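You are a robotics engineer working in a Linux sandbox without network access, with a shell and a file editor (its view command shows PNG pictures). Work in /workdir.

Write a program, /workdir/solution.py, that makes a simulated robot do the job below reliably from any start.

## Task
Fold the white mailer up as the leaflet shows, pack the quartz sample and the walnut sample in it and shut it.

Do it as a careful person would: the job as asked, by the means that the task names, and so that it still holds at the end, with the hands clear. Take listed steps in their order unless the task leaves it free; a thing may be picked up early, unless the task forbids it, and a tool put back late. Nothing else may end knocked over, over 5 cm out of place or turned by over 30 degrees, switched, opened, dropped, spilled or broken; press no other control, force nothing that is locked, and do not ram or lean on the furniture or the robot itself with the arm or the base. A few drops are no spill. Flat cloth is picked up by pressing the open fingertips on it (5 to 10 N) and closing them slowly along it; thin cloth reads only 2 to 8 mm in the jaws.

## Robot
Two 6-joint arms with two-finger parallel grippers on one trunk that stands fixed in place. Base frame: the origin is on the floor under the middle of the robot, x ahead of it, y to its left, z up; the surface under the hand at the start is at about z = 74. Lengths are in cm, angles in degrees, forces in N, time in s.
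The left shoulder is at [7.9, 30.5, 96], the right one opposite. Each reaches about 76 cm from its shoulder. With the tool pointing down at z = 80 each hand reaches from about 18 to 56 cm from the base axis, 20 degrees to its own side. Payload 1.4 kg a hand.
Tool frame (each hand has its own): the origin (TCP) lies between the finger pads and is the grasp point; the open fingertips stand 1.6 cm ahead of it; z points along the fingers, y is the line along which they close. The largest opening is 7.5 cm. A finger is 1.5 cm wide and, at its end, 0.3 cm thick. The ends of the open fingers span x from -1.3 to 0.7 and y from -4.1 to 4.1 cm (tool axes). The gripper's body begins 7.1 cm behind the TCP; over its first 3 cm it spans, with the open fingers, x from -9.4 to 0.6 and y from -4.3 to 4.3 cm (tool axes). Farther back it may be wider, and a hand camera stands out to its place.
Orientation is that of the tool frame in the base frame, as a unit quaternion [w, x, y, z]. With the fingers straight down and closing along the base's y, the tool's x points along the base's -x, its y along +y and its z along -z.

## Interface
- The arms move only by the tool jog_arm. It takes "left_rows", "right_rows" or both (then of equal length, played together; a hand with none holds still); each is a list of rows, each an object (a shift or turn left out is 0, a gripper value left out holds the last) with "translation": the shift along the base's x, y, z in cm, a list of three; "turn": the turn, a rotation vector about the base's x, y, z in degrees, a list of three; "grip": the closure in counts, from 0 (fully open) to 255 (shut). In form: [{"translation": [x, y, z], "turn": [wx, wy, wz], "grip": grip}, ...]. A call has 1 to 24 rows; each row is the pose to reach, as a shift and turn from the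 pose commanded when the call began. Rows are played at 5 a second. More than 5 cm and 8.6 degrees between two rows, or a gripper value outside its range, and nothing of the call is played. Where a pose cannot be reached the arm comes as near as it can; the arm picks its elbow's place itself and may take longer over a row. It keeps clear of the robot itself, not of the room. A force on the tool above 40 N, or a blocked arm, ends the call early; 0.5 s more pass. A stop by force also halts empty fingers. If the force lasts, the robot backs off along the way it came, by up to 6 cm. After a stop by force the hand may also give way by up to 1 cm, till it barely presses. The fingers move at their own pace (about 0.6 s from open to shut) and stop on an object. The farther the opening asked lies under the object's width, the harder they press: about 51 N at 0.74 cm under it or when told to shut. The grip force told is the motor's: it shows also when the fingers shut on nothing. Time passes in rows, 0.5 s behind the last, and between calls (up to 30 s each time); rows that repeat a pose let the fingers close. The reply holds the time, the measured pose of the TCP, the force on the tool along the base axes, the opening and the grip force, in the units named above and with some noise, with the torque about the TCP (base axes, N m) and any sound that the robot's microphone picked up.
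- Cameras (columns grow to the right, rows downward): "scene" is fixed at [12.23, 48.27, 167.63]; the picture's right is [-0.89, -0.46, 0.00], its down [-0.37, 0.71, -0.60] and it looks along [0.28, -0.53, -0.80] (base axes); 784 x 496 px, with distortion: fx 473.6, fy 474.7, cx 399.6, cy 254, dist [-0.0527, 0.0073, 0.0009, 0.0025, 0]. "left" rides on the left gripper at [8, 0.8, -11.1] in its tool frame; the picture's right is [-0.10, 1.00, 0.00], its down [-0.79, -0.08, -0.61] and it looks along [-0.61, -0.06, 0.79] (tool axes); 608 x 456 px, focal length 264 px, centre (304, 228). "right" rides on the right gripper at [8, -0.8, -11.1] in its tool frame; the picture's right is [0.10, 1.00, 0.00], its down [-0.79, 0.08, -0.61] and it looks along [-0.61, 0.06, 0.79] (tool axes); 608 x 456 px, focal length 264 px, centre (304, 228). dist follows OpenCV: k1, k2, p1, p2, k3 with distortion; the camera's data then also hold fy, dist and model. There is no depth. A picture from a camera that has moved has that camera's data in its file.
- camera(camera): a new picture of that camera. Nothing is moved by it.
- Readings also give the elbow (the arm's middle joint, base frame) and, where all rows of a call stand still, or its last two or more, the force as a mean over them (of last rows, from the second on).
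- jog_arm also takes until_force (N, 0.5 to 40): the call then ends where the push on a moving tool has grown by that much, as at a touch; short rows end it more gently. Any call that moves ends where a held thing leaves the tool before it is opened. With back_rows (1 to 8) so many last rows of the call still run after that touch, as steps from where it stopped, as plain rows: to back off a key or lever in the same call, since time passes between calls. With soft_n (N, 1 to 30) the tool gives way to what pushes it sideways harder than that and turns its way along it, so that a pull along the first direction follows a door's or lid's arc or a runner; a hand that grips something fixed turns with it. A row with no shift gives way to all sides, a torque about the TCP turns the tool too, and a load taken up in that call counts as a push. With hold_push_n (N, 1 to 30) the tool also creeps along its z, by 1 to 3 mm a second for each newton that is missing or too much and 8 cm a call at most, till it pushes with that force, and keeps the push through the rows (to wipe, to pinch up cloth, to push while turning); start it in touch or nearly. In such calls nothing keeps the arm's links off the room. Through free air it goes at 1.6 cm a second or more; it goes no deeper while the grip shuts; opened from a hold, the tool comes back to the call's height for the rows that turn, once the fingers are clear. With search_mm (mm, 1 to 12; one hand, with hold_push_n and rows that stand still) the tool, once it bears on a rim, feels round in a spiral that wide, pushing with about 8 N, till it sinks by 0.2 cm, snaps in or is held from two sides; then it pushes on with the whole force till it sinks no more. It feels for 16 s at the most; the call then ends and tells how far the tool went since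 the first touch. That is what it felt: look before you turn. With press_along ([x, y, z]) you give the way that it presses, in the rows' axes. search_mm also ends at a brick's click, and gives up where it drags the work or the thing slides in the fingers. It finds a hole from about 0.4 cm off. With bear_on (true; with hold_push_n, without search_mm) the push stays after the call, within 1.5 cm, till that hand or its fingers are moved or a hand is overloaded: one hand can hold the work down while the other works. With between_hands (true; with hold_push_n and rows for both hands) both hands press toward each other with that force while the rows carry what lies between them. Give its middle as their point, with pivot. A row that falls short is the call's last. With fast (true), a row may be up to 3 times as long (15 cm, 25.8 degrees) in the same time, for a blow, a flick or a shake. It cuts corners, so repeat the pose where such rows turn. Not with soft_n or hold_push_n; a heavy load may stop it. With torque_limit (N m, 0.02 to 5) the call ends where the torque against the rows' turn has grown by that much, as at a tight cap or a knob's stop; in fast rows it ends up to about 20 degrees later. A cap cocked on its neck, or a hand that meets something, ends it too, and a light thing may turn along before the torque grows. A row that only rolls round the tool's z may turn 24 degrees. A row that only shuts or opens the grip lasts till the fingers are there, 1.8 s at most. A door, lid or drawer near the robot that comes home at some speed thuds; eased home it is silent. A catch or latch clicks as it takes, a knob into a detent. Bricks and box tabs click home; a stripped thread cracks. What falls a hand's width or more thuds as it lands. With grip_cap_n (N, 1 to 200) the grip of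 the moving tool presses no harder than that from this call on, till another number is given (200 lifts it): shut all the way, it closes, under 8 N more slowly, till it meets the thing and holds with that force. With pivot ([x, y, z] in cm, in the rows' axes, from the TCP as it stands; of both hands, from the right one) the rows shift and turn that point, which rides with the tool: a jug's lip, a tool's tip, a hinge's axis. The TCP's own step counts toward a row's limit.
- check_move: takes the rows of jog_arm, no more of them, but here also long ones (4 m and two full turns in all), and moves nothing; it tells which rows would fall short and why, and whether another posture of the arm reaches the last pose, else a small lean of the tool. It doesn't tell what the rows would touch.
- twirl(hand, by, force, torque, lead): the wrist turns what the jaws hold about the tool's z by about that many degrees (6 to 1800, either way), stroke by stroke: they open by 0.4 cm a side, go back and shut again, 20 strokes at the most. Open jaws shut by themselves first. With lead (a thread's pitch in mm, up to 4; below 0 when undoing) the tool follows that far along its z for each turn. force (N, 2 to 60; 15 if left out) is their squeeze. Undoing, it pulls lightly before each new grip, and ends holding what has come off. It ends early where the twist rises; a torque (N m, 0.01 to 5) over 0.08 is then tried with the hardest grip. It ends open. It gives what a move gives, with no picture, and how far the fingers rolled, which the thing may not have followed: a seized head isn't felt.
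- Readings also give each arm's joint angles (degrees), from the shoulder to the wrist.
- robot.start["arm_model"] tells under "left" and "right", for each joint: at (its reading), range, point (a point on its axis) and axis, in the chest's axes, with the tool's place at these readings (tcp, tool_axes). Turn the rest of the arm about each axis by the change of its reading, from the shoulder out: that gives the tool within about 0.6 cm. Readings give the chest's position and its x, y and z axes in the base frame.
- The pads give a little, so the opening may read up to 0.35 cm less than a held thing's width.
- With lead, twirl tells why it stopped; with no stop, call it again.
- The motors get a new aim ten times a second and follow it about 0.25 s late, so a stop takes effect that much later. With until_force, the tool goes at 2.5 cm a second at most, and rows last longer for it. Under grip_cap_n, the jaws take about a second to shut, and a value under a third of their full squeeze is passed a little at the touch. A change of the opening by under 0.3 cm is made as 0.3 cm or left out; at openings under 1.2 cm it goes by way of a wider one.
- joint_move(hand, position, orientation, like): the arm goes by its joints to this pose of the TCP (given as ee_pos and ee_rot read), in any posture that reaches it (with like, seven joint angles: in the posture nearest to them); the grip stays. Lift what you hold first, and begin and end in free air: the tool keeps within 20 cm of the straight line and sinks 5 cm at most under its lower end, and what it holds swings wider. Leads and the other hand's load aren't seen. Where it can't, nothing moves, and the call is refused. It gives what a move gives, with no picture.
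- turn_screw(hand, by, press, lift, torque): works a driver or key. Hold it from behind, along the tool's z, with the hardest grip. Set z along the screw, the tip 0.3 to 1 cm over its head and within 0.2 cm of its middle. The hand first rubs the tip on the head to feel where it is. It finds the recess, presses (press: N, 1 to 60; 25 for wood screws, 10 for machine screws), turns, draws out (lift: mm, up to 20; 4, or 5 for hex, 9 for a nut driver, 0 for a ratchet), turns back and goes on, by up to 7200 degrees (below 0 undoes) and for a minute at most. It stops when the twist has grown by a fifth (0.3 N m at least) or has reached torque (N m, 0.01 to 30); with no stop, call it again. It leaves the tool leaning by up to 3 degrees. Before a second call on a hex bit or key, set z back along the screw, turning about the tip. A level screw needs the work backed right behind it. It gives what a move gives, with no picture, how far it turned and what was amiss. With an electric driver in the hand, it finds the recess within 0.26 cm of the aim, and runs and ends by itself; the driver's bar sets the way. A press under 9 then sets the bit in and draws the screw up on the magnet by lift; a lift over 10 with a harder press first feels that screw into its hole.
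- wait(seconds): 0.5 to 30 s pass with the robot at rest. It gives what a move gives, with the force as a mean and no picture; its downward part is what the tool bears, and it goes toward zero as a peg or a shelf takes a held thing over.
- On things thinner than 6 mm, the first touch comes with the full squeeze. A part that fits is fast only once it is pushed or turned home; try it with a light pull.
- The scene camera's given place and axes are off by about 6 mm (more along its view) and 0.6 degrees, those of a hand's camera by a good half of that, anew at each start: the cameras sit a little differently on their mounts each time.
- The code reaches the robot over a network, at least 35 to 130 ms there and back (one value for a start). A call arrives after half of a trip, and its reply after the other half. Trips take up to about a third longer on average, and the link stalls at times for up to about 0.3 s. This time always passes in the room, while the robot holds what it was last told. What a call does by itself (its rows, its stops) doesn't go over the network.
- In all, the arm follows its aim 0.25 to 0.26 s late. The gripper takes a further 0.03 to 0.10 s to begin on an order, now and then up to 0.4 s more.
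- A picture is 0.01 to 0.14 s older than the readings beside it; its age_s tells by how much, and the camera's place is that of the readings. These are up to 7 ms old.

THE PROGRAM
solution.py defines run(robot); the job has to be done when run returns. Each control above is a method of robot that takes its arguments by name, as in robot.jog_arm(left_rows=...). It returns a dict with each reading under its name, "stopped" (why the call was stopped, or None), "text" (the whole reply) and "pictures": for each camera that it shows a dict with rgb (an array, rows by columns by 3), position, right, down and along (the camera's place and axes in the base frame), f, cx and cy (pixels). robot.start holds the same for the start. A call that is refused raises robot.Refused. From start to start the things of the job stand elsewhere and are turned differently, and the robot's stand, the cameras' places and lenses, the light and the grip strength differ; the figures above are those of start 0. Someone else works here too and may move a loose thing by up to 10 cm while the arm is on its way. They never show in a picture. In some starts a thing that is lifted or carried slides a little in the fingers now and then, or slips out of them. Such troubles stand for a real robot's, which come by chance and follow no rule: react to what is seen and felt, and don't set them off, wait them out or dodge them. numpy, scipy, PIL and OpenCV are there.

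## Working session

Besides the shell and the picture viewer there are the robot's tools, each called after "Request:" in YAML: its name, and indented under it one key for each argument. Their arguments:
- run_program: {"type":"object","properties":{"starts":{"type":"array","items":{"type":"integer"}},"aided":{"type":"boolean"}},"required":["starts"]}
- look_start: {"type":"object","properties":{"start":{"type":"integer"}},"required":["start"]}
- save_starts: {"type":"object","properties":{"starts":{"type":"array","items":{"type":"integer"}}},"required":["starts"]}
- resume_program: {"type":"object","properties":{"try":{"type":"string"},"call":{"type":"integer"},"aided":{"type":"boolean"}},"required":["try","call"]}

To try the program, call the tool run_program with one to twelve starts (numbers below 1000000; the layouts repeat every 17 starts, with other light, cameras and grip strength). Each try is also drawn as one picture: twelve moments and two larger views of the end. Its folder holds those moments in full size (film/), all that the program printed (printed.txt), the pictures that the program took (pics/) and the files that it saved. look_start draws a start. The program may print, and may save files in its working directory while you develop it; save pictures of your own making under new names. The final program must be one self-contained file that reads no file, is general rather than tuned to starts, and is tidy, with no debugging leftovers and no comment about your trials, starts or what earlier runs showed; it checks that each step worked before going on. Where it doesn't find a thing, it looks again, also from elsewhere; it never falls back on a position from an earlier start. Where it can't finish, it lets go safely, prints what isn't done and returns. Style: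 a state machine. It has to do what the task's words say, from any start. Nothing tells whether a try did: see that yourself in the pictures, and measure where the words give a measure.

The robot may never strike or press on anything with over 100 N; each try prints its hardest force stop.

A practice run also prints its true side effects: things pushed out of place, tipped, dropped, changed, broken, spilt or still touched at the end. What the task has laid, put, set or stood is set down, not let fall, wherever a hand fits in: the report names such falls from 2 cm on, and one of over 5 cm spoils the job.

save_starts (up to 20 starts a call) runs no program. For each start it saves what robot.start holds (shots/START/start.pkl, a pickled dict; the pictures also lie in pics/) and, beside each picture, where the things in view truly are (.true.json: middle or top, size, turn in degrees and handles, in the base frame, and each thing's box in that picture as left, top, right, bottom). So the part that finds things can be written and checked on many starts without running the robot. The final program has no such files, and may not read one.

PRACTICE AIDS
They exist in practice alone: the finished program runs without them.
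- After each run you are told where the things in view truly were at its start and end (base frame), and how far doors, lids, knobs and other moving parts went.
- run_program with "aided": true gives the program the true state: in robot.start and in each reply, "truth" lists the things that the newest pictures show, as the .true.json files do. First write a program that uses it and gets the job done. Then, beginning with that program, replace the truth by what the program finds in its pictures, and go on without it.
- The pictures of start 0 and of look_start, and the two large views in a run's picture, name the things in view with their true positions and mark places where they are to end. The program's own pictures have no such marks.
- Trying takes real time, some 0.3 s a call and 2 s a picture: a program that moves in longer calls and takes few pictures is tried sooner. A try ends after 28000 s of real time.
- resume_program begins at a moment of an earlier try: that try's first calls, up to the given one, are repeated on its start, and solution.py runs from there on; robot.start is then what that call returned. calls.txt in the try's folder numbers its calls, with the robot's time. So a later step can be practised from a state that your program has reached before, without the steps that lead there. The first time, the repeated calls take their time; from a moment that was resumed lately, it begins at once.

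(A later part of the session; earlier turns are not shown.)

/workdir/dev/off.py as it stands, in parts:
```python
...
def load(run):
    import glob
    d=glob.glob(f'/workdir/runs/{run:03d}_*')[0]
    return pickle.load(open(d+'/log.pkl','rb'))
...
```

```bash
cd /workdir; cat dev/sim.py dev/lab.py /tmp/b1.py
```

```text
"""Local stand-in for the robot, for designing motions (dev only)."""
import mujoco, math, numpy as np, cv2
for _f in ('base','kin','shape'): exec(open(f'/workdir/dev/{_f}.py').read())
KP=np.array([300,300,280,13,15,10.]); KV=np.array([25,25,18,1.5,1.5,0.8]); FR=[0.4,0.6,0.6,0.1,0.08,0.04]
def S(v,k=0.01): return ' '.join(f'{x*k:.6g}' for x in np.ravel(v))
def finger_pts(s,a,b):
    prof={0:(1.6,-0.6,0.6,0.3),1:(-2,-4.0,0.65,1.15),2:(-5.6,-8.5,0.7,2.4),3:(-7.1,-9.4,0.7,2.5)}
    P=[]
    for i in (a,b):
        z,x0,x1,t=prof[i]
        for x in (x0,x1): P+=[(x,s*(0 if i<2 else 0.2),z),(x,s*t,z)]
    return np.array(P)
def build(edge,c,yaw,kc,mu):
    A=''; B=''; act=''
    for s in (1,-1):
        for k in range(3): A+=f'<mesh name="f{s}{k}" vertex="{S(finger_pts(s,k,k+1))}"/>'
    for h,bit in (('left',2),('right',4)):
        J=lambda i,ax:f'<joint name="{h}{i}" axis="{ax}" armature="{0.05 if i<3 else 0.004}" frictionloss="{FR[i]}" damping="{KV[i]}"/>'
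        G=lambda n,rest,m=0.05:f'<geom name="{h}.{n}" group="{1 if n in ("upper","j1","fore") else 0}" {rest} mass="{m}" contype="{bit}" conaffinity="{9+(6-bit)}" friction="{mu[0]}"/>'
        fing=''
        for s in (1,-1):
            fing+=f'<body name="{h}f{s}" gravcomp="1"><joint name="{h}f{s}" type="slide" axis="0 {s} 0" range="-0.001 0.0375" armature="0.3" damping="60"/>'+''.join(G(f'f{"+" if s>0 else "-"}{k}',f'type="mesh" mesh="f{s}{k}"',0.02) for k in range(3))+'</body>'
        cy=0.008 if h=='left' else -0.008
        B+=f'''<body pos="{S(BASE[h])}" gravcomp="1">{J(0,"0 0 1")}{G("j1",'type="sphere" size="0.03"')}
<body pos="{L0/100} 0 0" gravcomp="1">{J(1,"0 1 0")}{G("upper",f'type="capsule" size="0.033" fromto="0 0 0 0 0 {L1/100}"',1)}
<body pos="0 0 {L1/100}" gravcomp="1">{J(2,"0 1 0")}{G("fore",f'type="capsule" size="0.032" fromto="-0.05 0 0.02 0 0 {L2/100}"',0.8)}
<body pos="0 0 {L2/100}" gravcomp="1">{J(3,"0 1 0")}{G("link4",'type="capsule" size="0.028" fromto="0 0 0 -0.055 0 0.035"',0.1)}{G("motor",f'type="cylinder" size="0.03" fromto="-0.03 0 {L3/100} -0.083 0 {L3/100}"',0.3)}
<body pos="0 0 {L3/100}" gravcomp="1">{J(4,"-1 0 0")}{G("wrist",'type="capsule" size="0.03" fromto="0 0 -0.005 0 0 0.035"',0.3)}
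<body gravcomp="1">{J(5,"0 0 1")}<inertial pos="0 0 0.06" mass="0.2" diaginertia="1e-4 1e-4 1e-4"/><body name="{h}" pos="{S(-WRIST)}" gravcomp="1">
{G("cyl",'type="cylinder" size="0.031" fromto="-0.0445 0 -0.14 -0.0445 0 -0.10"')}{G("body",'type="box" size="0.05 0.043 0.012" pos="-0.044 0 -0.083"')}
{G("stalk",f'type="capsule" size="0.005" fromto="-0.014 0 -0.126 0.087 {cy} -0.123"',0.01)}{G("cam",f'type="sphere" size="0.016" pos="0.087 {cy} -0.123"',0.02)}{fing}
</body></body></body></body></body></body></body>'''
        for i in range(6): act+=f'<position name="{h}{i}" joint="{h}{i}" kp="{KP[i]}"/>'
        for s in (1,-1): act+=f'<position name="{h}f{s}" joint="{h}f{s}" kp="12000" forcerange="-25 25"/>'
    def panel(n):
        nonlocal A
        par,pt,d,poly=PANELS[n]; V=[(x,y,z) for x,y in poly for z in (-THICK/2,THICK/2)]
        A+=f'<mesh name="{n}" vertex="{S(V)}"/>'
        P=np.array(poly); area=abs(np.cross(P,np.roll(P,1,0)).sum())/2 if False else abs((P[:,0]*np.roll(P[:,1],1)-P[:,1]*np.roll(P[:,0],1)).sum())/2
        if par:
            along=P@np.array([d[1],-d[0]]); near=np.abs((P-pt)@np.array(d))<0.2; ln=np.ptp(along[near])
            j=f'<joint name="{n}" pos="{S([*pt,0])}" axis="{d[1]} {-d[0]} 0" range="-0.02 3.1" stiffness="{kc*ln}" damping="{0.0004*ln}" armature="1e-4" frictionloss="{0.00015*ln}" solreflimit="0.004 1"/>'
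            head=f'<body name="{n}">'
        else:
            j='<joint name="floor" type="free" armature="1e-4"/>'; head=f'<body name="{n}" pos="{S([*c,BENCH+THICK/2])}" euler="0 0 {math.radians(yaw)}">'
        return head+j+f'<geom name="{n}" type="mesh" mesh="{n}" mass="{area*5e-5}" contype="1" conaffinity="15" friction="{mu[2]}"/>'+''.join(panel(k) for k in PANELS if PANELS[k][0]==n)+'</body>'
    box=panel('floor')
    smp=''.join(f'<body name="{n}" pos="0.5 {y} 0.749"><joint name="{n}" type="free"/><geom name="{n}" type="box" size="0.05 0.025 0.009" mass="{m}" contype="1" conaffinity="15" friction="0.5"/></body>' for n,y,m in (('quartz',0.5,0.2),('walnut',-0.5,0.06)))
    eq=''.join(f'<joint joint1="{h}f1" joint2="{h}f-1" solref="0.003 1"/>' for h in ('left','right'))
    return f'''<mujoco><compiler angle="radian"/><option timestep="0.001" integrator="implicitfast" cone="elliptic" impratio="10"/>
<default><geom solref="0.002 1" solimp="0.99 0.999 0.0005"/></default><asset>{A}</asset><worldbody>
<geom name="bench" type="box" size="0.35 0.65 0.02" pos="{edge/100+0.35} 0 0.72" contype="8" conaffinity="0" friction="{mu[1]}"/>
<geom name="platform" group="1" type="box" size="0.1 0.4 0.02" pos="0.057 0 0.835" contype="8" conaffinity="0"/>{B}{box}{smp}</worldbody><equality>{eq}</equality><actuator>{act}</actuator></mujoco>'''
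def q_sim(q):
    a=np.radians(q); a[2]-=math.radians(ELBOW_OFF); a[3]+=math.radians(ELBOW_OFF); return a
class Sim:
    class Refused(Exception): pass
    def __init__(s,edge=23,c=(38,0),yaw=0,kc=0.0255,mu=(1.0,0.65,0.4),angles={},hands=None,frac=0.6):
        s.m=mujoco.MjModel.from_xml_string(build(edge,c,yaw,kc,mu)); s.d=mujoco.MjData(s.m); s.frac=frac
        s.hn=[n for n in PANELS if n!='floor']; s.ha=np.array([s.m.joint(n).qposadr[0] for n in s.hn])
        for n,a in angles.items():
            i=s.m.joint(n).qposadr[0]; s.d.qpos[i]=s.m.qpos_spring[i]=math.radians(a)
        s.cmd=hands or {'left':(np.array([31,33,96.]),DOWN),'right':(np.array([31,-33,96.]),DOWN)}
        s.qa={h:np.array([s.m.joint(f'{h}{i}').qposadr[0] for i in range(6)]) for h in s.cmd}
        s.ca={h:np.array([s.m.actuator(f'{h}{i}').id for i in range(6)]) for h in s.cmd}
        s.open={}
        for h in s.cmd:
            s.d.qpos[s.qa[h]]=s.d.ctrl[s.ca[h]]=q_sim(ik(h,*s.cmd[h])); s.open[h]=7.5
            for k in (1,-1): s.d.joint(f'{h}f{k}').qpos[0]=s.d.actuator(f'{h}f{k}').ctrl[0]=0.0375
        s.touch={}; s.frames=[]; s.run(0.1); s.start=s.reply()
    def pose(s,h): b=s.d.body(h); return b.xpos*100,b.xmat.reshape(3,3).copy()
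    def wrench(s,h):
        jp=np.zeros((3,s.m.nv)); jr=jp.copy(); mujoco.mj_jacBody(s.m,s.d,jp,jr,s.m.body(h).id)
        da=[s.m.joint(f'{h}{i}').dofadr[0] for i in range(6)]
        tau=KP*(s.d.qpos[s.qa[h]]-s.d.ctrl[s.ca[h]])+KV*s.d.qvel[da]
        return np.linalg.lstsq(np.vstack([jp,jr])[:,da].T,tau,rcond=1e-3)[0]
    def run(s,T):
        f=np.zeros(6)
        for _ in range(int(round(T/0.02))):
            for h in s.open:
                for k in (1,-1):
                    a=s.d.actuator(f'{h}f{k}'); a.ctrl[0]+=np.clip(s.open[h]/200-a.ctrl[0],-0.00125,0.00125)
            mujoco.mj_step(s.m,s.d,20)
            q=s.d.qpos[s.ha]; r=s.m.qpos_spring[s.ha]
            s.m.qpos_spring[s.ha]=r+(np.maximum(s.frac*q,np.minimum(r,q+0.17))-r)*0.02/2.8
            acc={}
            for i in range(s.d.ncon):
                c=s.d.contact[i]; a,b=sorted((s.m.geom(c.geom1).name,s.m.geom(c.geom2).name),key=lambda n:'.' not in n)
                if '.' in a or 'platform' in (a,b) or (s.cardcard and 'bench' not in (a,b)):
                    mujoco.mj_contactForce(s.m,s.d,i,f); acc[a,b]=acc.get((a,b),0)+f[0]
            for k,v in acc.items(): s.touch[k]=max(s.touch.get(k,0),v)
    cardcard=False
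    def state(s):
        b=s.d.body('floor'); R=b.xmat.reshape(3,3)
        return b.xpos*100,R.copy(),dict(zip(s.hn,np.degrees(s.d.qpos[s.ha])))
    def reply(s,stopped=None):
        r={'stopped':stopped,'time_s':round(s.d.time,1),'pictures':{}}
        for h in s.cmd:
            p,R=s.pose(h); q=Rot.from_matrix(R).as_quat(); w=s.wrench(h)
            r.update({h+'_ee_pos':p.round(2).tolist(),h+'_ee_rot':[q[3],*q[:3]],h+'_contact_force':w[:3].round(1).tolist(),h+'_moment':w[3:].round(2).tolist(),
              h+'_opening':round(100*(s.d.joint(h+'f1').qpos[0]+s.d.joint(h+'f-1').qpos[0]),2),h+'_grasp_force':abs(s.d.actuator(h+'f1').force[0])})
        r['state']=s.state()
        return r
    def wait(s,seconds): s.run(seconds); return s.reply()
    def jog_arm(s,left_rows=None,right_rows=None,until_force=None,grip_cap_n=None,**kw):
        rows={h:r for h,r in (('left',left_rows),('right',right_rows)) if r}; c0=dict(s.cmd)
        f0={h:s.wrench(h)[:3] for h in rows}
        for h in rows:
            if grip_cap_n:
                for k in (1,-1): s.m.actuator(f'{h}f{k}').forcerange[:]=[-min(51,grip_cap_n),min(51,grip_cap_n)]
        for k in range(len(next(iter(rows.values())))):
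            tgt={}; n=10
            for h in rows:
                row=rows[h][k]; P=(c0[h][0]+row['translation'],rotv(row['turn'])@c0[h][1])
                if margin(h,*P)<0:
                    s.run(0.5); r=s.reply(); r[h+' hand out of reach']=f'row {k+1} {P[0].round(1)} {None if ik(h,*P) is None else ik(h,*P).round()}'; return r
                if until_force: n=max(n,int(np.linalg.norm(P[0]-s.cmd[h][0])/2.5/0.02))
                tgt[h]=(s.d.ctrl[s.ca[h]].copy(),q_sim(ik(h,*P))); s.cmd[h]=P
                if 'grip' in row: s.open[h]=7.5*(1-row['grip']/255)-(0.6 if row['grip']==255 else 0)
            for i in range(1,n+1):
                for h,(a,b) in tgt.items(): s.d.ctrl[s.ca[h]]=a+(b-a)*i/n
                s.run(0.02)
                for h in rows:
                    F=s.wrench(h)[:3]
                    if np.linalg.norm(F)>40 or (until_force and np.linalg.norm(F-f0[h])>until_force):
                        for g in rows: s.cmd[g]=s.pose(g); s.d.ctrl[s.ca[g]]=s.d.qpos[s.qa[g]]
                        s.run(0.5); return s.reply('force')
        s.run(0.5); return s.reply()
    def render(s,az,el,dist=200,look=None,W=300,H=250,f=1300):
        look=(s.state()[0]+[0,0,7]) if look is None else np.array(look,float)
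        a,e=math.radians(az),math.radians(el); z=-np.array([math.cos(a)*math.cos(e),math.sin(a)*math.cos(e),math.sin(e)])
        x=unit(np.cross(z,[0,0,1])); y=np.cross(z,x); U,V=np.meshgrid((np.arange(W)-W/2)/f,(np.arange(H)-H/2)/f)
        D=z+U[...,None]*x+V[...,None]*y; D/=np.linalg.norm(D,axis=-1,keepdims=True)
        gid=np.zeros(W*H,'i4'); t=np.zeros(W*H); N=np.zeros(W*H*3)
        mujoco.mj_multiRay(s.m,s.d,(look-z*dist)/100,D.ravel(),np.array([1,0,0,0,0,0],"u1"),1,-1,gid,t,N,W*H,10.)
        col=np.zeros((s.m.ngeom+1,3)); col[-1]=40
        for i in range(s.m.ngeom):
            n=s.m.geom(i).name; col[i]=(110,150,255) if n[:5]=='left.' else (255,130,110) if n[:6]=='right.' else (170,130,80) if n=='bench' else (90,90,90) if n=='platform' else (120,220,120) if n in('quartz','walnut') else (255,255,245)
        N=N.reshape(H,W,3); sh=0.45+0.3*np.abs((N*D).sum(-1))+0.25*np.abs(N@unit([0.3,0.5,0.8])); gid=gid.reshape(H,W)
        im=col[gid]*sh[...,None]; im[1:][gid[1:]!=gid[:-1]]*=0.5; im[:,1:][gid[:,1:]!=gid[:,:-1]]*=0.5
        return np.ascontiguousarray(im.clip(0,255).astype('u1'))
    def snap(s,tag,views):
        for v in views:
            im=s.render(*v); cv2.putText(im,tag,(3,12),0,0.4,(255,255,0),1); s.frames.append(im)
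    def sheet(s,name='s.png',cols=4):
        F=s.frames+[s.frames[0]*0]*(-len(s.frames)%cols)
        cv2.imwrite('/workdir/pics/'+name,np.vstack([np.hstack(F[i:i+cols]) for i in range(0,len(F),cols)])[...,::-1])
import sys; sys.path.insert(0,'/workdir/dev')
from sim import *
np.set_printoptions(suppress=True,precision=1,linewidth=200)
def note(*a,**k): pass
exec(open('/workdir/dev/rig.py').read())
class Place:
    def __init__(s,c,ex,ey):
        s.o=np.array([c[0],c[1],BENCH]); s.M=np.column_stack([ex,ey,[0,0,1.]])
    def hand(s,tip,back,side,at=(0,0,1.6)):
        R=frame(-s.M@np.array(back,float),s.M@np.array(side,float))
        return s.o+s.M@np.array(tip,float)-R@np.array(at,float),R
def tilt(x=0,y=0): return [math.tan(math.radians(x)),math.tan(math.radians(y)),1]
def aim(az,lean):
    a,t=math.radians(az),math.radians(lean); return [math.cos(a)*math.sin(t),math.sin(a)*math.sin(t),math.cos(t)]
def flat(az): return [math.cos(math.radians(az)),math.sin(math.radians(az)),0]
def cs(a): return math.cos(math.radians(a)),math.sin(math.radians(a))
def place(S,sx=1):
    c,R,_=S.state(); ex=unit([R[0,0],R[1,0],0]); return Place(c,sx*ex,np.cross([0,0,1],ex))
def show(S,g,tag,views=None,thr=0.3):
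    c,R,q=S.state(); yaw=math.degrees(math.atan2(R[1,0],R[0,0]))
    print(f'{tag}: c{c} y{yaw:.0f} t{math.degrees(math.acos(min(1,R[2,2]))):.0f} '+' '.join(f'{n}={a:.0f}' for n,a in q.items() if abs(a)>2.5),
      '|',' '.join(f'{a[0]}{a[a.index("."):] if "." in a else a}/{b}={v:.0f}' for (a,b),v in S.touch.items() if v>thr),
      [(k,v) for k,v in g.last.items() if 'reach' in k] or '',g.last['stopped'] or '')
    S.touch={}
    if views: S.snap(tag,views)
exec(open('/workdir/dev/lab.py').read())
edge=float(sys.argv[1]) if len(sys.argv)>1 else 23
S=Sim(edge=edge,c=(edge+14,-6),yaw=0); g=Rig(S); F,K='right','left'; V=[(180,12)]
P=place(S); X=[-1,0,0]
def push(sg,u,a,r,lean):
    c,s=cs(a); return P.hand([u,sg*(5.66+r*c+0.45*s),0.15+r*s-0.45*c],tilt(0,sg*lean),X)
press=lambda z:P.hand([-18,0,z],tilt(35,10),X)
g.move({K:press(4),F:P.hand([4,-15,5],tilt(0,-50),X)},grip={K:255,F:255})
g.move({K:press(-0.9),F:P.hand([4,-15,0.9],tilt(0,-55),X)},step=1); show(S,g,'tip',[(-90,10)])
g.move({F:P.hand([4,-9.3,0.9],tilt(0,-55),X)},step=1.5); show(S,g,'under',V)
g.move({K:press(4)},step=1); show(S,g,'free'); P=place(S)
hold=lambda z:P.hand([1,3,z],tilt(0,25),X)
g.play({K:[hold(6),hold(1)]}); g.move({K:hold(-1.0)},step=1); show(S,g,'hold',V)
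g.play({F:[push(-1,1,a,4.6,l) for a,l in ((25,55),(45,50),(70,45),(90,40),(110,35),(130,30),(155,25))]},step=1.5); S.wait(8); show(S,g,'fold',V)
g.play({F:[push(-1,1,a,4.6,l) for a,l in ((130,30),(110,35),(90,40),(60,45))]},step=1.5); g.move({K:hold(12)}); show(S,g,'rest')
P=place(S)
def grip(a,z=3,lift=0):
    c,s=cs(a); return P.hand([0,-5.66-z*c,0.15+z*s+lift],[0,-c,s],X)
g.play({F:[P.hand([0,-10,9],tilt(0,-20),X),grip(90,9),grip(90)],K:[P.hand([0,32,8],tilt(0,40),X)]*3},grip={F:120}); g.grip({F:255},hold=3); show(S,g,'pinch')
g.move({F:grip(68),K:P.hand([0,32,1],tilt(0,50),X)},step=1,turn=4); show(S,g,'tilt',V)
g.move({K:P.hand([0,25.5,1],tilt(0,55),X)},step=1.5); g.move({K:P.hand([0,24,6],tilt(0,55),X)},step=1.5); show(S,g,'under')
g.move({F:grip(90)},turn=4); g.grip({F:120},hold=2); g.move({F:grip(90,9)}); g.grip({F:255}); show(S,g,'free',V); P=place(S)
hold=lambda z,l=10:P.hand([0,-1.3,z],tilt(0,-l),X)
g.play({F:[hold(9),hold(1)]}); g.move({F:hold(-1.2)},step=1); show(S,g,'hold')
g.play({K:[push(1,0,a,r,l) for a,r,l in ((30,15,60),(45,10,60),(55,6,60),(65,5,55),(80,5,48),(102,5,42))]},step=1.5); show(S,g,'raise');S.wait(6); show(S,g,'raised',V)
g.play({K:[push(1,0,a,5,l) for a,l in ((80,48),(60,55),(45,60))]},step=1.5); g.move({F:hold(9)}); show(S,g,'rest'); P=place(S)
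g.play({F:[P.hand([0,-11,9],tilt(0,-35),X),push(-1,0,70,4.5,50)]})
seq=((60,88,55,50),(75,100,50,50),(90,112,45,50),(105,118,40,55),(120,118,30,55),(135,108,20,58))
g.play({K:[push(1,0,a,5,l) for a,b,l,m in seq],F:[push(-1,0,b,4.2,m) for a,b,l,m in seq]},step=1); show(S,g,'squeeze',V)
g.play({F:[push(-1,0,80,4.2,58),P.hand([0,-20,4],tilt(0,-55),X)]}); show(S,g,'alone')
g.play({K:[push(1,0,a,5,l) for a,l in ((145,12),(158,5))]},step=1); S.wait(8); show(S,g,'pressed',V)
g.play({K:[push(1,0,a,5,l) for a,l in ((135,20),(120,30),(105,40),(90,45),(70,50))]},step=1.5); show(S,g,'rest')
S.sheet()
```

```bash
cd /workdir; ls pics | head -50; ls runs/021_start9 runs/020_start9; cat dev/e4.py; cat shots/15/pics/000_scene.true.json | head -c 3500
```

```text
a.png
leaf.png
m0.png
m1.png
m2.png
s.png
runs/020_start9:
calls.txt
film
film.png
log.pkl
out.txt
pics
printed.txt
solution.py

runs/021_start9:
calls.txt
film
film.png
log.pkl
out.txt
pics
printed.txt
solution.py
def resync(g):
    global C, RB
    m = truth_of(g)['white mailer']; C = np.array(m['centre'][:2]+[74.0]); RB = rotv([0,0,m['yaw']])
def main(g):
    global C, RB
    for h in HANDS: ERR[h] = (np.zeros(3), np.eye(3))
    g.look('scene'); resync(g); g.cmd['left']=(g.cmd['left'][0]-[0,0,1.0],g.cmd['left'][1])
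    def T(x,z,l): return tip('right',[x,0,z],lean(-l,0),[0,-1,0])
    def arc(a,r=5.0,l=45):
        a=math.radians(a); return T(9.85+r*math.cos(a),0.15+r*math.sin(a),l)
    L=lambda b: max(0,min(55,130-b))
    def fold(a): g.play({'right':[arc(b,5.0,L(b)) for b in range(30,a+1,15)]}, step=1.5,hold=2); show(g,f'fold {a}'); showarm(g,'right')
    def back(a): g.play({'right':[arc(b,5.0,L(b)) for b in range(a,29,-15)]}, step=1.5); show(g,f'back {a}')
    fold(150); back(150)
    fold(150); back(150)
    fold(150); g.wait(20); show(g,'held'); back(150)
    g.play({'right':[T(22,6,40),T(20,16,20),T(9,16,10),T(9,5,0)]}); show(g,'over')
    for a in (60,40,20):
        g.play({'right':[arc(b,5,0) for b in range(100,a-1,-20)]},step=1.5,hold=1); show(g,f'push back {a}')
        g.play({'right':[arc(b,5,0) for b in range(a,101,20)]},step=1.5,hold=1); show(g,f'free')
    g.look('scene')
{"time_s": 0.0, "things": [{"name": "white mailer", "centre": [44.5, -3.3, 74.1], "size": [19.6, 11.3, 0.3], "yaw": -92.0, "tilt": 0, "foot_top_z": [74.0, 74.3], "box": [361, 267, 423, 313]}, {"name": "quartz sample", "centre": [50.2, 36.2, 74.9], "size": [10.0, 5.0, 1.8], "yaw": -170.0, "tilt": 0, "foot_top_z": [74.0, 75.8], "box": [296, 367, 338, 388]}, {"name": "white mailer inside", "top": [44.9, -3.3, 74.3], "size": [15.2, 8.6], "yaw": -92.0}, {"name": "walnut sample", "centre": [46.2, -32.1, 74.9], "size": [10.0, 5.0, 1.8], "yaw": -80.0, "tilt": 0, "foot_top_z": [74.0, 75.8]}, {"name": "white mailer right inner wall", "centre": [43.6, -23.2, 74.1], "handles": [[43.5, -25.5, 74.1]], "moves": "turns", "axis": [-1.0, 0.04, 0.0], "pivot": [43.8, -20.1, 74.1], "now": 0.0, "shut_open": [90.0, 0.0], "box": [416, 251, 433, 260]}, {"name": "white mailer left inner wall", "centre": [45.3, 16.6, 74.1],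 "handles": [[45.4, 19.0, 74.1]], "moves": "turns", "axis": [1.0, -0.04, 0.0], "pivot": [45.2, 13.5, 74.1], "now": 0.0, "shut_open": [90.0, 0.0], "box": [349, 320, 389, 344]}, {"name": "white mailer right wall top", "centre": [43.8, -19.7, 74.1], "moves": "turns", "axis": [-1.0, 0.04, 0.0], "pivot": [43.8, -19.4, 74.1], "now": 0.0, "shut_open": [90.0, 0.0]}, {"name": "white mailer right front ear", "centre": [35.3, -14.9, 74.1], "handles": [[35.6, -16.8, 74.1]], "moves": "turns", "axis": [-1.0, 0.04, 0.0], "pivot": [35.2, -12.4, 74.1], "now": -0.0, "shut_open": [90.0, 0.0], "box": [424, 264, 444, 278]}]}
```

View /workdir/start0/pics/000_scene.png

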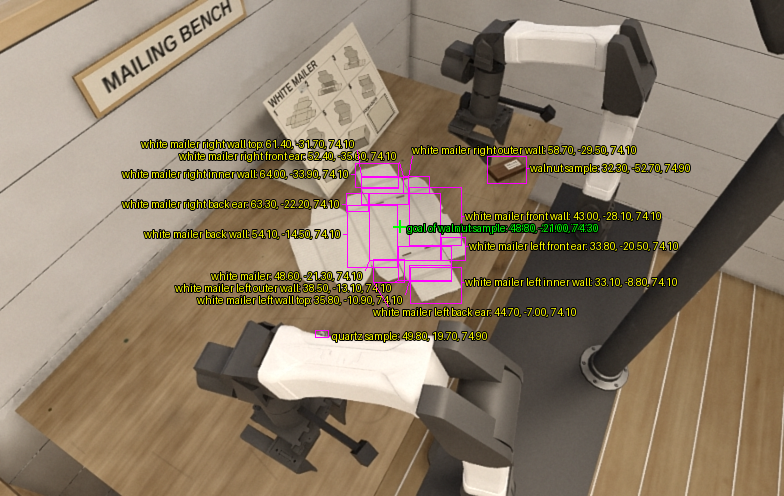

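View /workdir/pics/leaf.png

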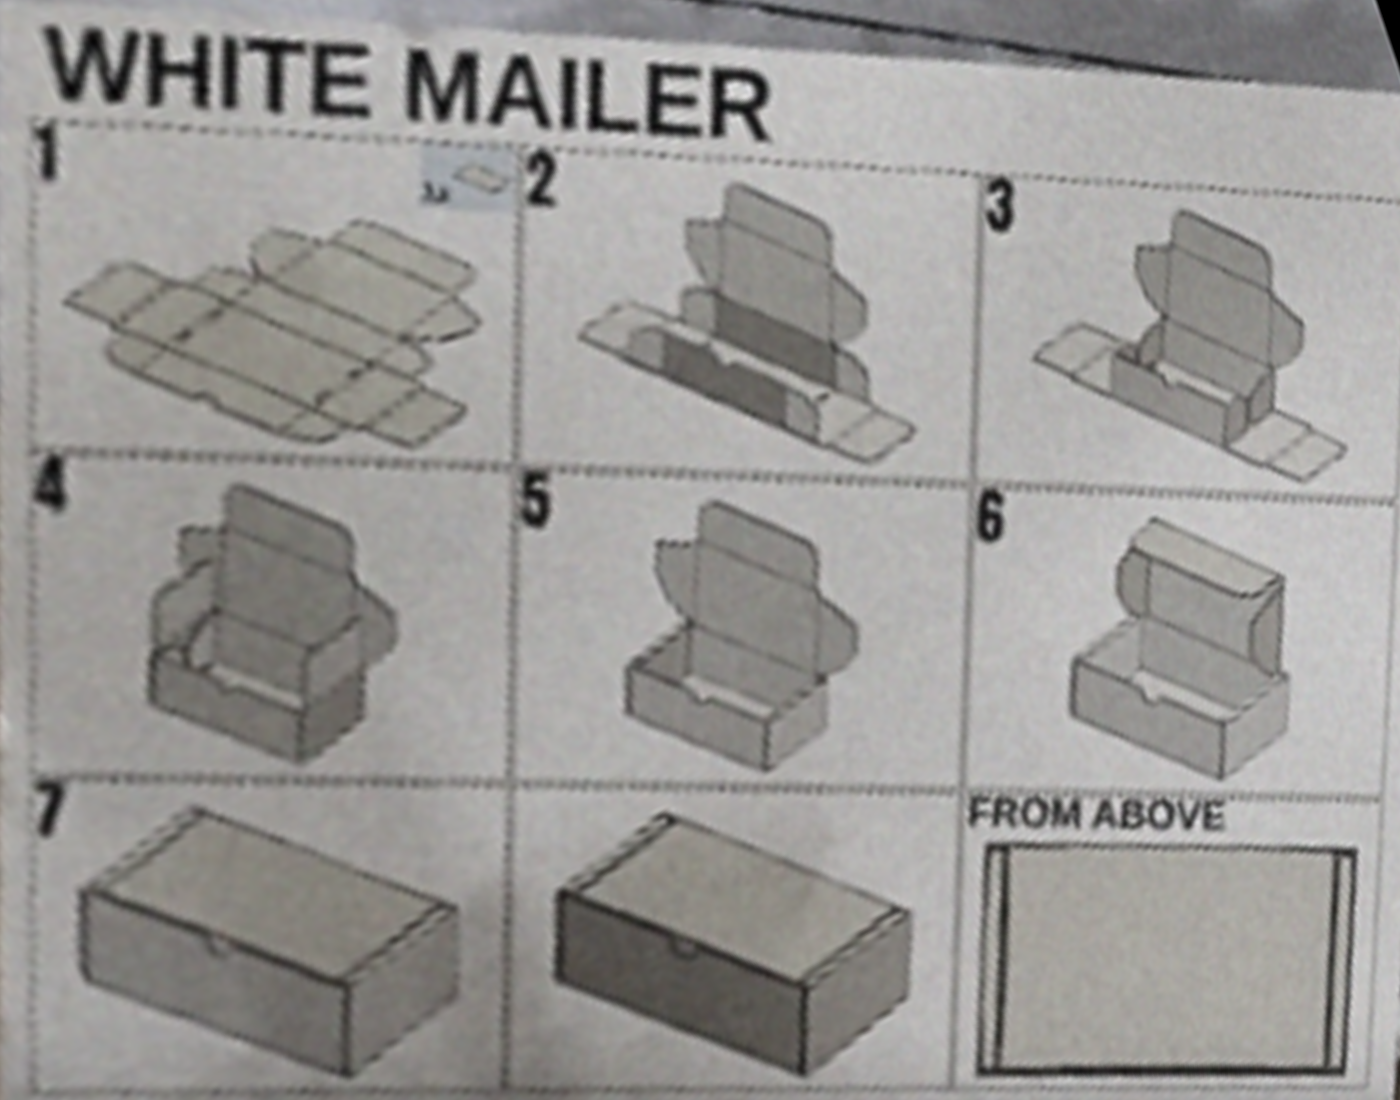

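```bash
cd /workdir; cat dev/cam.py dev/off.py dev/mont.py; cat /tmp/k.py; cat /tmp/b.py | head -70; ls runs/018_start15/pics runs/017_start9/pics runs/021_start9/pics | head -80
```

```text
class Cam:
    """A picture with its camera; R holds right, down and along as columns."""
    def __init__(self, pic):
        self.rgb = pic['rgb']
        self.p = np.array(pic['position'], float)
        u, _, vt = np.linalg.svd(np.column_stack([pic['right'], pic['down'], pic['along']]))
        self.R = u @ vt
        self.f = np.array([pic['f'], pic.get('fy', pic['f'])], float)
        self.c = np.array([pic['cx'], pic['cy']], float) - 0.5
        self.dist = np.array(pic.get('dist', np.zeros(5)), float)

    def project(self, P, p=None, R=None):
        q = (P - (self.p if p is None else p)) @ (self.R if R is None else R)
        depth = q[..., 2]
        xy = q[..., :2] / np.maximum(depth, 1e-3)[..., None]
        if self.dist.any():
            k1, k2, p1, p2, k3 = self.dist
            x, y = np.clip(xy[..., 0], -1.5, 1.5), np.clip(xy[..., 1], -1.5, 1.5)
            r2 = x * x + y * y
            k = 1 + r2 * (k1 + r2 * (k2 + r2 * k3))
            xy = np.stack([x * k + 2 * p1 * x * y + p2 * (r2 + 2 * x * x), y * k + p1 * (r2 + 2 * y * y) + 2 * p2 * x * y], -1)
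        return xy * self.f + self.c, depth
import sys,os,pickle,json
for f in ('base','kin','cam'): exec(open(f'/workdir/dev/{f}.py').read())
def load(run):
    import glob
    d=glob.glob(f'/workdir/runs/{run:03d}_*')[0]
    return pickle.load(open(d+'/log.pkl','rb'))
def rectify(cam,c,Rb,ext=(-26,26,-14,32),s=25,z=0.0):
    xs=np.arange(ext[0],ext[1],1/s); ys=np.arange(ext[3],ext[2],-1/s)
    X,Y=np.meshgrid(xs,ys); P=np.stack([X,Y,np.full_like(X,z)],-1)@Rb.T+c
    uv,d=cam.project(P); uv[d<1]=-100
    return cv2.remap(cam.rgb,uv[...,0].astype('f4'),uv[...,1].astype('f4'),cv2.INTER_CUBIC)
def save(name,rgb): cv2.imwrite('/workdir/pics/'+name,np.ascontiguousarray(rgb[...,::-1]))
import sys
from PIL import Image, ImageDraw
out,cols,scale=sys.argv[1],int(sys.argv[2]),float(sys.argv[3]); fs=sys.argv[4:]
ims=[Image.open(f).convert('RGB') for f in fs]
ims=[i.resize((int(i.width*scale),int(i.height*scale)),Image.LANCZOS) for i in ims]
w=max(i.width for i in ims);h=max(i.height for i in ims)
M=Image.new('RGB',(w*cols,h*((len(ims)+cols-1)//cols)))
for j,im in enumerate(ims):
    ImageDraw.Draw(im).text((4,4),fs[j].split('/')[-1],fill=(255,0,0)); M.paste(im,((j%cols)*w,(j//cols)*h))
M.save(out)
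exec(open('/workdir/dev/off.py').read())
def fk(hand,q):
    a=np.radians(q.copy()); a[2]-=math.radians(ELBOW_OFF); a[3]+=math.radians(ELBOW_OFF)
    p=BASE[hand].copy(); R=np.eye(3); ax=[];pt=[]
    for i,(off,u) in enumerate((([0,0,0],[0,0,1]),([L0,0,0],[0,1,0]),([0,0,L1],[0,1,0]),([0,0,L2],[0,1,0]),([0,0,L3],[-1,0,0]),([0,0,0],[0,0,1]))):
        p=p+R@np.array(off,float); ax.append(R@np.array(u,float)); pt.append(p); R=R@rotv(np.degrees(a[i])*np.array(u))
    t=p-R@WRIST
    J=np.array([np.r_[np.cross(u,t-c)/100,u] for u,c in zip(ax,pt)]).T
    return t,R,J
D=[];T=[]
for run in (8,9,10,11,12,13,14,15,17):
    try: L=load(run)
    except Exception as e: continue
    for e in L:
        if e['kind']!='jog' or e['last']['stopped'] or any('reach' in k for k in e['last']): continue
        for h in ('left','right'):
            l=e['last']; p=np.array(l[h+'_ee_pos']); R=qmat(l[h+'_ee_rot'])
            q=ik(h,p,R); qc=ik(h,*e['cmd'][h])
            if q is None or qc is None: continue
            t,R2,J=fk(h,q)
            w=np.r_[l[h+'_contact_force'],l[h+'_moment']]
            D.append(np.radians(q-qc)); T.append(J.T@w)
D=np.array(D);T=np.array(T); print(len(D))
for i in range(6):
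    m=np.abs(D[:,i])<0.3
    k=np.polyfit(D[m,i],T[m,i],1); r=T[m,i]-np.polyval(k,D[m,i])
    big=m&(np.abs(D[:,i])>np.percentile(np.abs(D[m,i]),85))
    print(i,k.round(2),'res',np.median(np.abs(r)).round(3),'ratio',np.median(T[big,i]/D[big,i]).round(1),'dq med/max',np.degrees(np.median(np.abs(D[:,i]))).round(2),np.degrees(np.abs(D[m,i]).max()).round(1), 'tau med',np.median(np.abs(T[:,i])).round(2))
exec(open('/workdir/dev/off.py').read())
from scipy.optimize import least_squares
from scipy.ndimage import map_coordinates
L=[e for e in load(3) if e['kind']=='pic']
c=np.array([44.5,-3.3,74.28]); Rb=rotv([0,0,-92.3])
# straight edges of the right half: (x0,y0,x1,y1) counter-clockwise, offset each free
E=[(1.5,-11.9,9,-11.9),(10,-11.8,11.6,-11.8),(12.3,-11.6,14.2,-10.5),(14.5,-10,14.5,-6.5),(14.8,-5.8,16,-5.8),(17,-5.3,22.7,-5.15),(23,-1.7,23,1.7),(22.7,5.15,17,5.3),(16,5.8,14.8,5.8),(14.5,6.5,14.5,10),(14.2,10.5,12.3,11.6),(14.4,17,14.4,20),(14,20.5,9.4,22.3),(8.5,23.5,8.5,26.8),(6,29.1,0,29.1)]
E=np.array(E,float)
def pts(E):
    t=np.linspace(0,1,10)[None,:,None]
    P=E[:,None,:2]*(1-t)+E[:,None,2:]*t; d=E[:,2:]-E[:,:2]; n=np.stack([d[:,1],-d[:,0]],1); n/=np.linalg.norm(n,axis=1)[:,None]
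    n=np.repeat(n[:,None],10,1); P=P.reshape(-1,2); n=n.reshape(-1,2)
    P=np.vstack([P,P*[-1,1]]); n=np.vstack([n,n*[-1,1]])
    return np.c_[P,np.zeros(len(P))],np.c_[n,np.zeros(len(P))]
use=[i for i in range(23) if i not in (2,13,14)]
cams=[Cam(L[i]['pic']) for i in use]
X=np.zeros((len(cams),6))
def campose(cam,x): return cam.p+x[:3], rotv(x[3:])@cam.R
def search(cam,x,E,w):
    P,n=pts(E); W=P@Rb.T+c; N=n@Rb.T
    uv,d=cam.project(W,*campose(cam,x)); T=np.cross([0,0,1],N); uv2,_=cam.project(W+0.01*T,*campose(cam,x)); uv3,_=cam.project(W+0.01*N,*campose(cam,x))
    t=uv2-uv; nn=np.stack([t[:,1],-t[:,0]],1); nn/=np.linalg.norm(nn,axis=1)[:,None]+1e-9; nn*=np.sign(((uv3-uv)*nn).sum(1))[:,None]
    s=np.arange(-w-2,w+2.1,0.5); Q=uv[:,None]+nn[:,None]*s[None,:,None]
    g=cv2.GaussianBlur(cam.rgb[...,2].astype('f4'),(0,0),0.7)
    v=map_coordinates(g,[Q[...,1],Q[...,0]],order=1,cval=0)
    gr=v[:,:-4]-v[:,4:]; k=gr.argmax(1); k=np.clip(k,1,gr.shape[1]-2); r=np.arange(len(k))
    a,b,cc=gr[r,k-1],gr[r,k],gr[r,k+1]; off=s[k+2]+0.5*np.clip(0.5*(a-cc)/(a-2*b+cc-1e-6),-1,1)
    ok=(b>25)&(v.min(1)>55)&(d>1)
    return ok,uv+nn*off[:,None],nn
def res(cam,x,E,m):
    ok,q,nn=m; P,_=pts(E); uv,_=cam.project(P@Rb.T+c,*campose(cam,x)); return ((uv-q)*nn).sum(1)[ok]
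for w in (25,15,8,5,4):
    for j,cam in enumerate(cams):
        m=search(cam,X[j],E,w); X[j]=least_squares(lambda x:np.r_[res(cam,x,E,m),x*0.3],X[j],loss='soft_l1',f_scale=w/6).x
E0=E.copy(); d=E[:,2:]-E[:,:2]; n0=np.stack([d[:,1],-d[:,0]],1); n0/=np.linalg.norm(n0,axis=1)[:,None]
def mk(s): s=s.reshape(-1,2); return E0+np.c_[n0*s[:,:1],n0*s[:,1:]]
S=np.zeros(2*len(E))
for it in range(3):
    M=[search(cam,X[j],mk(S),4) for j,cam in enumerate(cams)]
    def f(z):
        EE=mk(z[:len(S)]); x=z[len(S):].reshape(-1,6)
        return np.concatenate([res(cam,x[j],EE,M[j]) for j,cam in enumerate(cams)]+[z*0.1,100*np.array([EE[0,1]+11.9,EE[6,0]-23.02])])
    z=least_squares(f,np.r_[S,X.ravel()],loss='cauchy',f_scale=0.5,max_nfev=15).x; S=z[:len(S)]; X=z[len(S):].reshape(-1,6)
print(mk(S).round(2))
acc=[]
for j,cam in enumerate(cams):
    e=L[use[j]]; h=e['camera']; p=np.array(e['last'][h+'_ee_pos']); pc,Rc=campose(cam,X[j]); r=res(cam,X[j],mk(S),M[j])
    R=qmat(e['last'][h+'_ee_rot']); tcp=pc+rotv(X[j][3:])@(p-cam.p)
    print(h,p.round(0),len(r),np.median(abs(r)).round(2),'dTCP',(tcp-p).round(2),'rot',X[j][3:].round(1),'tool',(X[j][3:]@R).round(1),np.delete(e['last'][h+'_joint angles'],2).round())
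    cam.p,cam.R=pc,Rc
    im=rectify(cam,c,Rb,ext=(-24,24,-13,30),s=30).astype('f4'); im[cv2.erode(im.max(2),np.ones((1,1)))<1]=np.nan
    m=cv2.morphologyEx((im.max(2)<70).astype('u1'),cv2.MORPH_OPEN,np.ones((25,25))); im[cv2.dilate(m,np.ones((31,31)))>0]=np.nan
    acc.append(im.astype('f2'))
A=np.nan_to_num(np.nanmedian(np.array(acc),0)).astype('u1')
for x in range(-24,25,2):
    for y in range(-12,31,2): cv2.circle(A,((x+24)*30,(30-y)*30),2 if x%10 or y%10 else 4,(255,0,0),-1)
save('a.png',A)
runs/017_start9/pics:
012_left.json
012_left.png
020_right.json
020_right.png
021_scene.json
021_scene.png
025_scene.json
025_scene.png
027_right.json
027_right.png
034_scene.json
034_scene.png
052_scene.json
052_scene.png

runs/018_start15/pics:
000_left.json
000_left.png
000_right.json
000_right.png
000_scene.json
000_scene.png
002_right.json
002_right.png
003_left.json
003_left.png
006_right.json
006_right.png
007_left.json
007_left.png
009_right.json
009_right.png
010_left.json
010_left.png
013_right.json
013_right.png
014_left.json
014_left.png
018_right.json
018_right.png
019_left.json
019_left.png

runs/021_start9/pics:
000_left.json
000_left.png
000_right.json
000_right.png
000_scene.json
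000_scene.png
```

```bash
cd /workdir; python dev/mont.py pics/m0.png 2 1 runs/017_start9/pics/012_left.png runs/017_start9/pics/027_right.png runs/018_start15/pics/006_right.png runs/018_start15/pics/014_left.png; python - <<'E'
import pickle,numpy as np
s=pickle.load(open('shots/3/start.pkl','rb'))
print({k:v for k,v in s['pictures']['left'].items() if k!='rgb'})
print(s['arm_model']['left'])
E
```

```text
{'position': array([ 27.31,  49.38, 106.3 ]), 'right': array([0.0942, 0.9955, 0.0092]), 'down': array([ 0.7851, -0.08  ,  0.6142]), 'along': array([ 0.6121, -0.0505, -0.7891]), 'f': 263.6, 'cx': 304.0, 'cy': 228.0, 'age_s': 0.044}
{'at': [-29.14, 24.79, 0.0, 80.38, 74.39, 90.33, -28.91], 'range': [[-148.0, 173.0], [-88.0, 118.0], [0.0, 0.0], [2.0, 175.0], [-88.0, 88.0], [2.0, 178.0], [-118.0, 118.0]], 'point': [[6.0, 30.0, -4.09], [7.75, 30.97, 0.0], [7.75, 30.97, 0.0], [17.42, 36.36, 23.97], [39.44, 48.64, 23.34], [42.94, 50.59, 15.97], [39.5, 48.7, 12.41]], 'axis': [[0.0, 0.0, -1.0], [-0.4869, 0.8734, 0.0], [0.0, 0.0, 0.0], [-0.4869, 0.8734, 0.0], [-0.4869, 0.8734, 0.0], [0.8734, 0.4869, 0.0076], [-0.0038, -0.0087, 1.0]], 'slides': [False, False, False, False, False, False, False], 'tcp': [35.15, 48.8, -0.7], 'tool_axes': [[-1.0, -0.0041, -0.0038], [-0.0041, 1.0, 0.0087], [0.0038, 0.0087, -1.0]]}
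```

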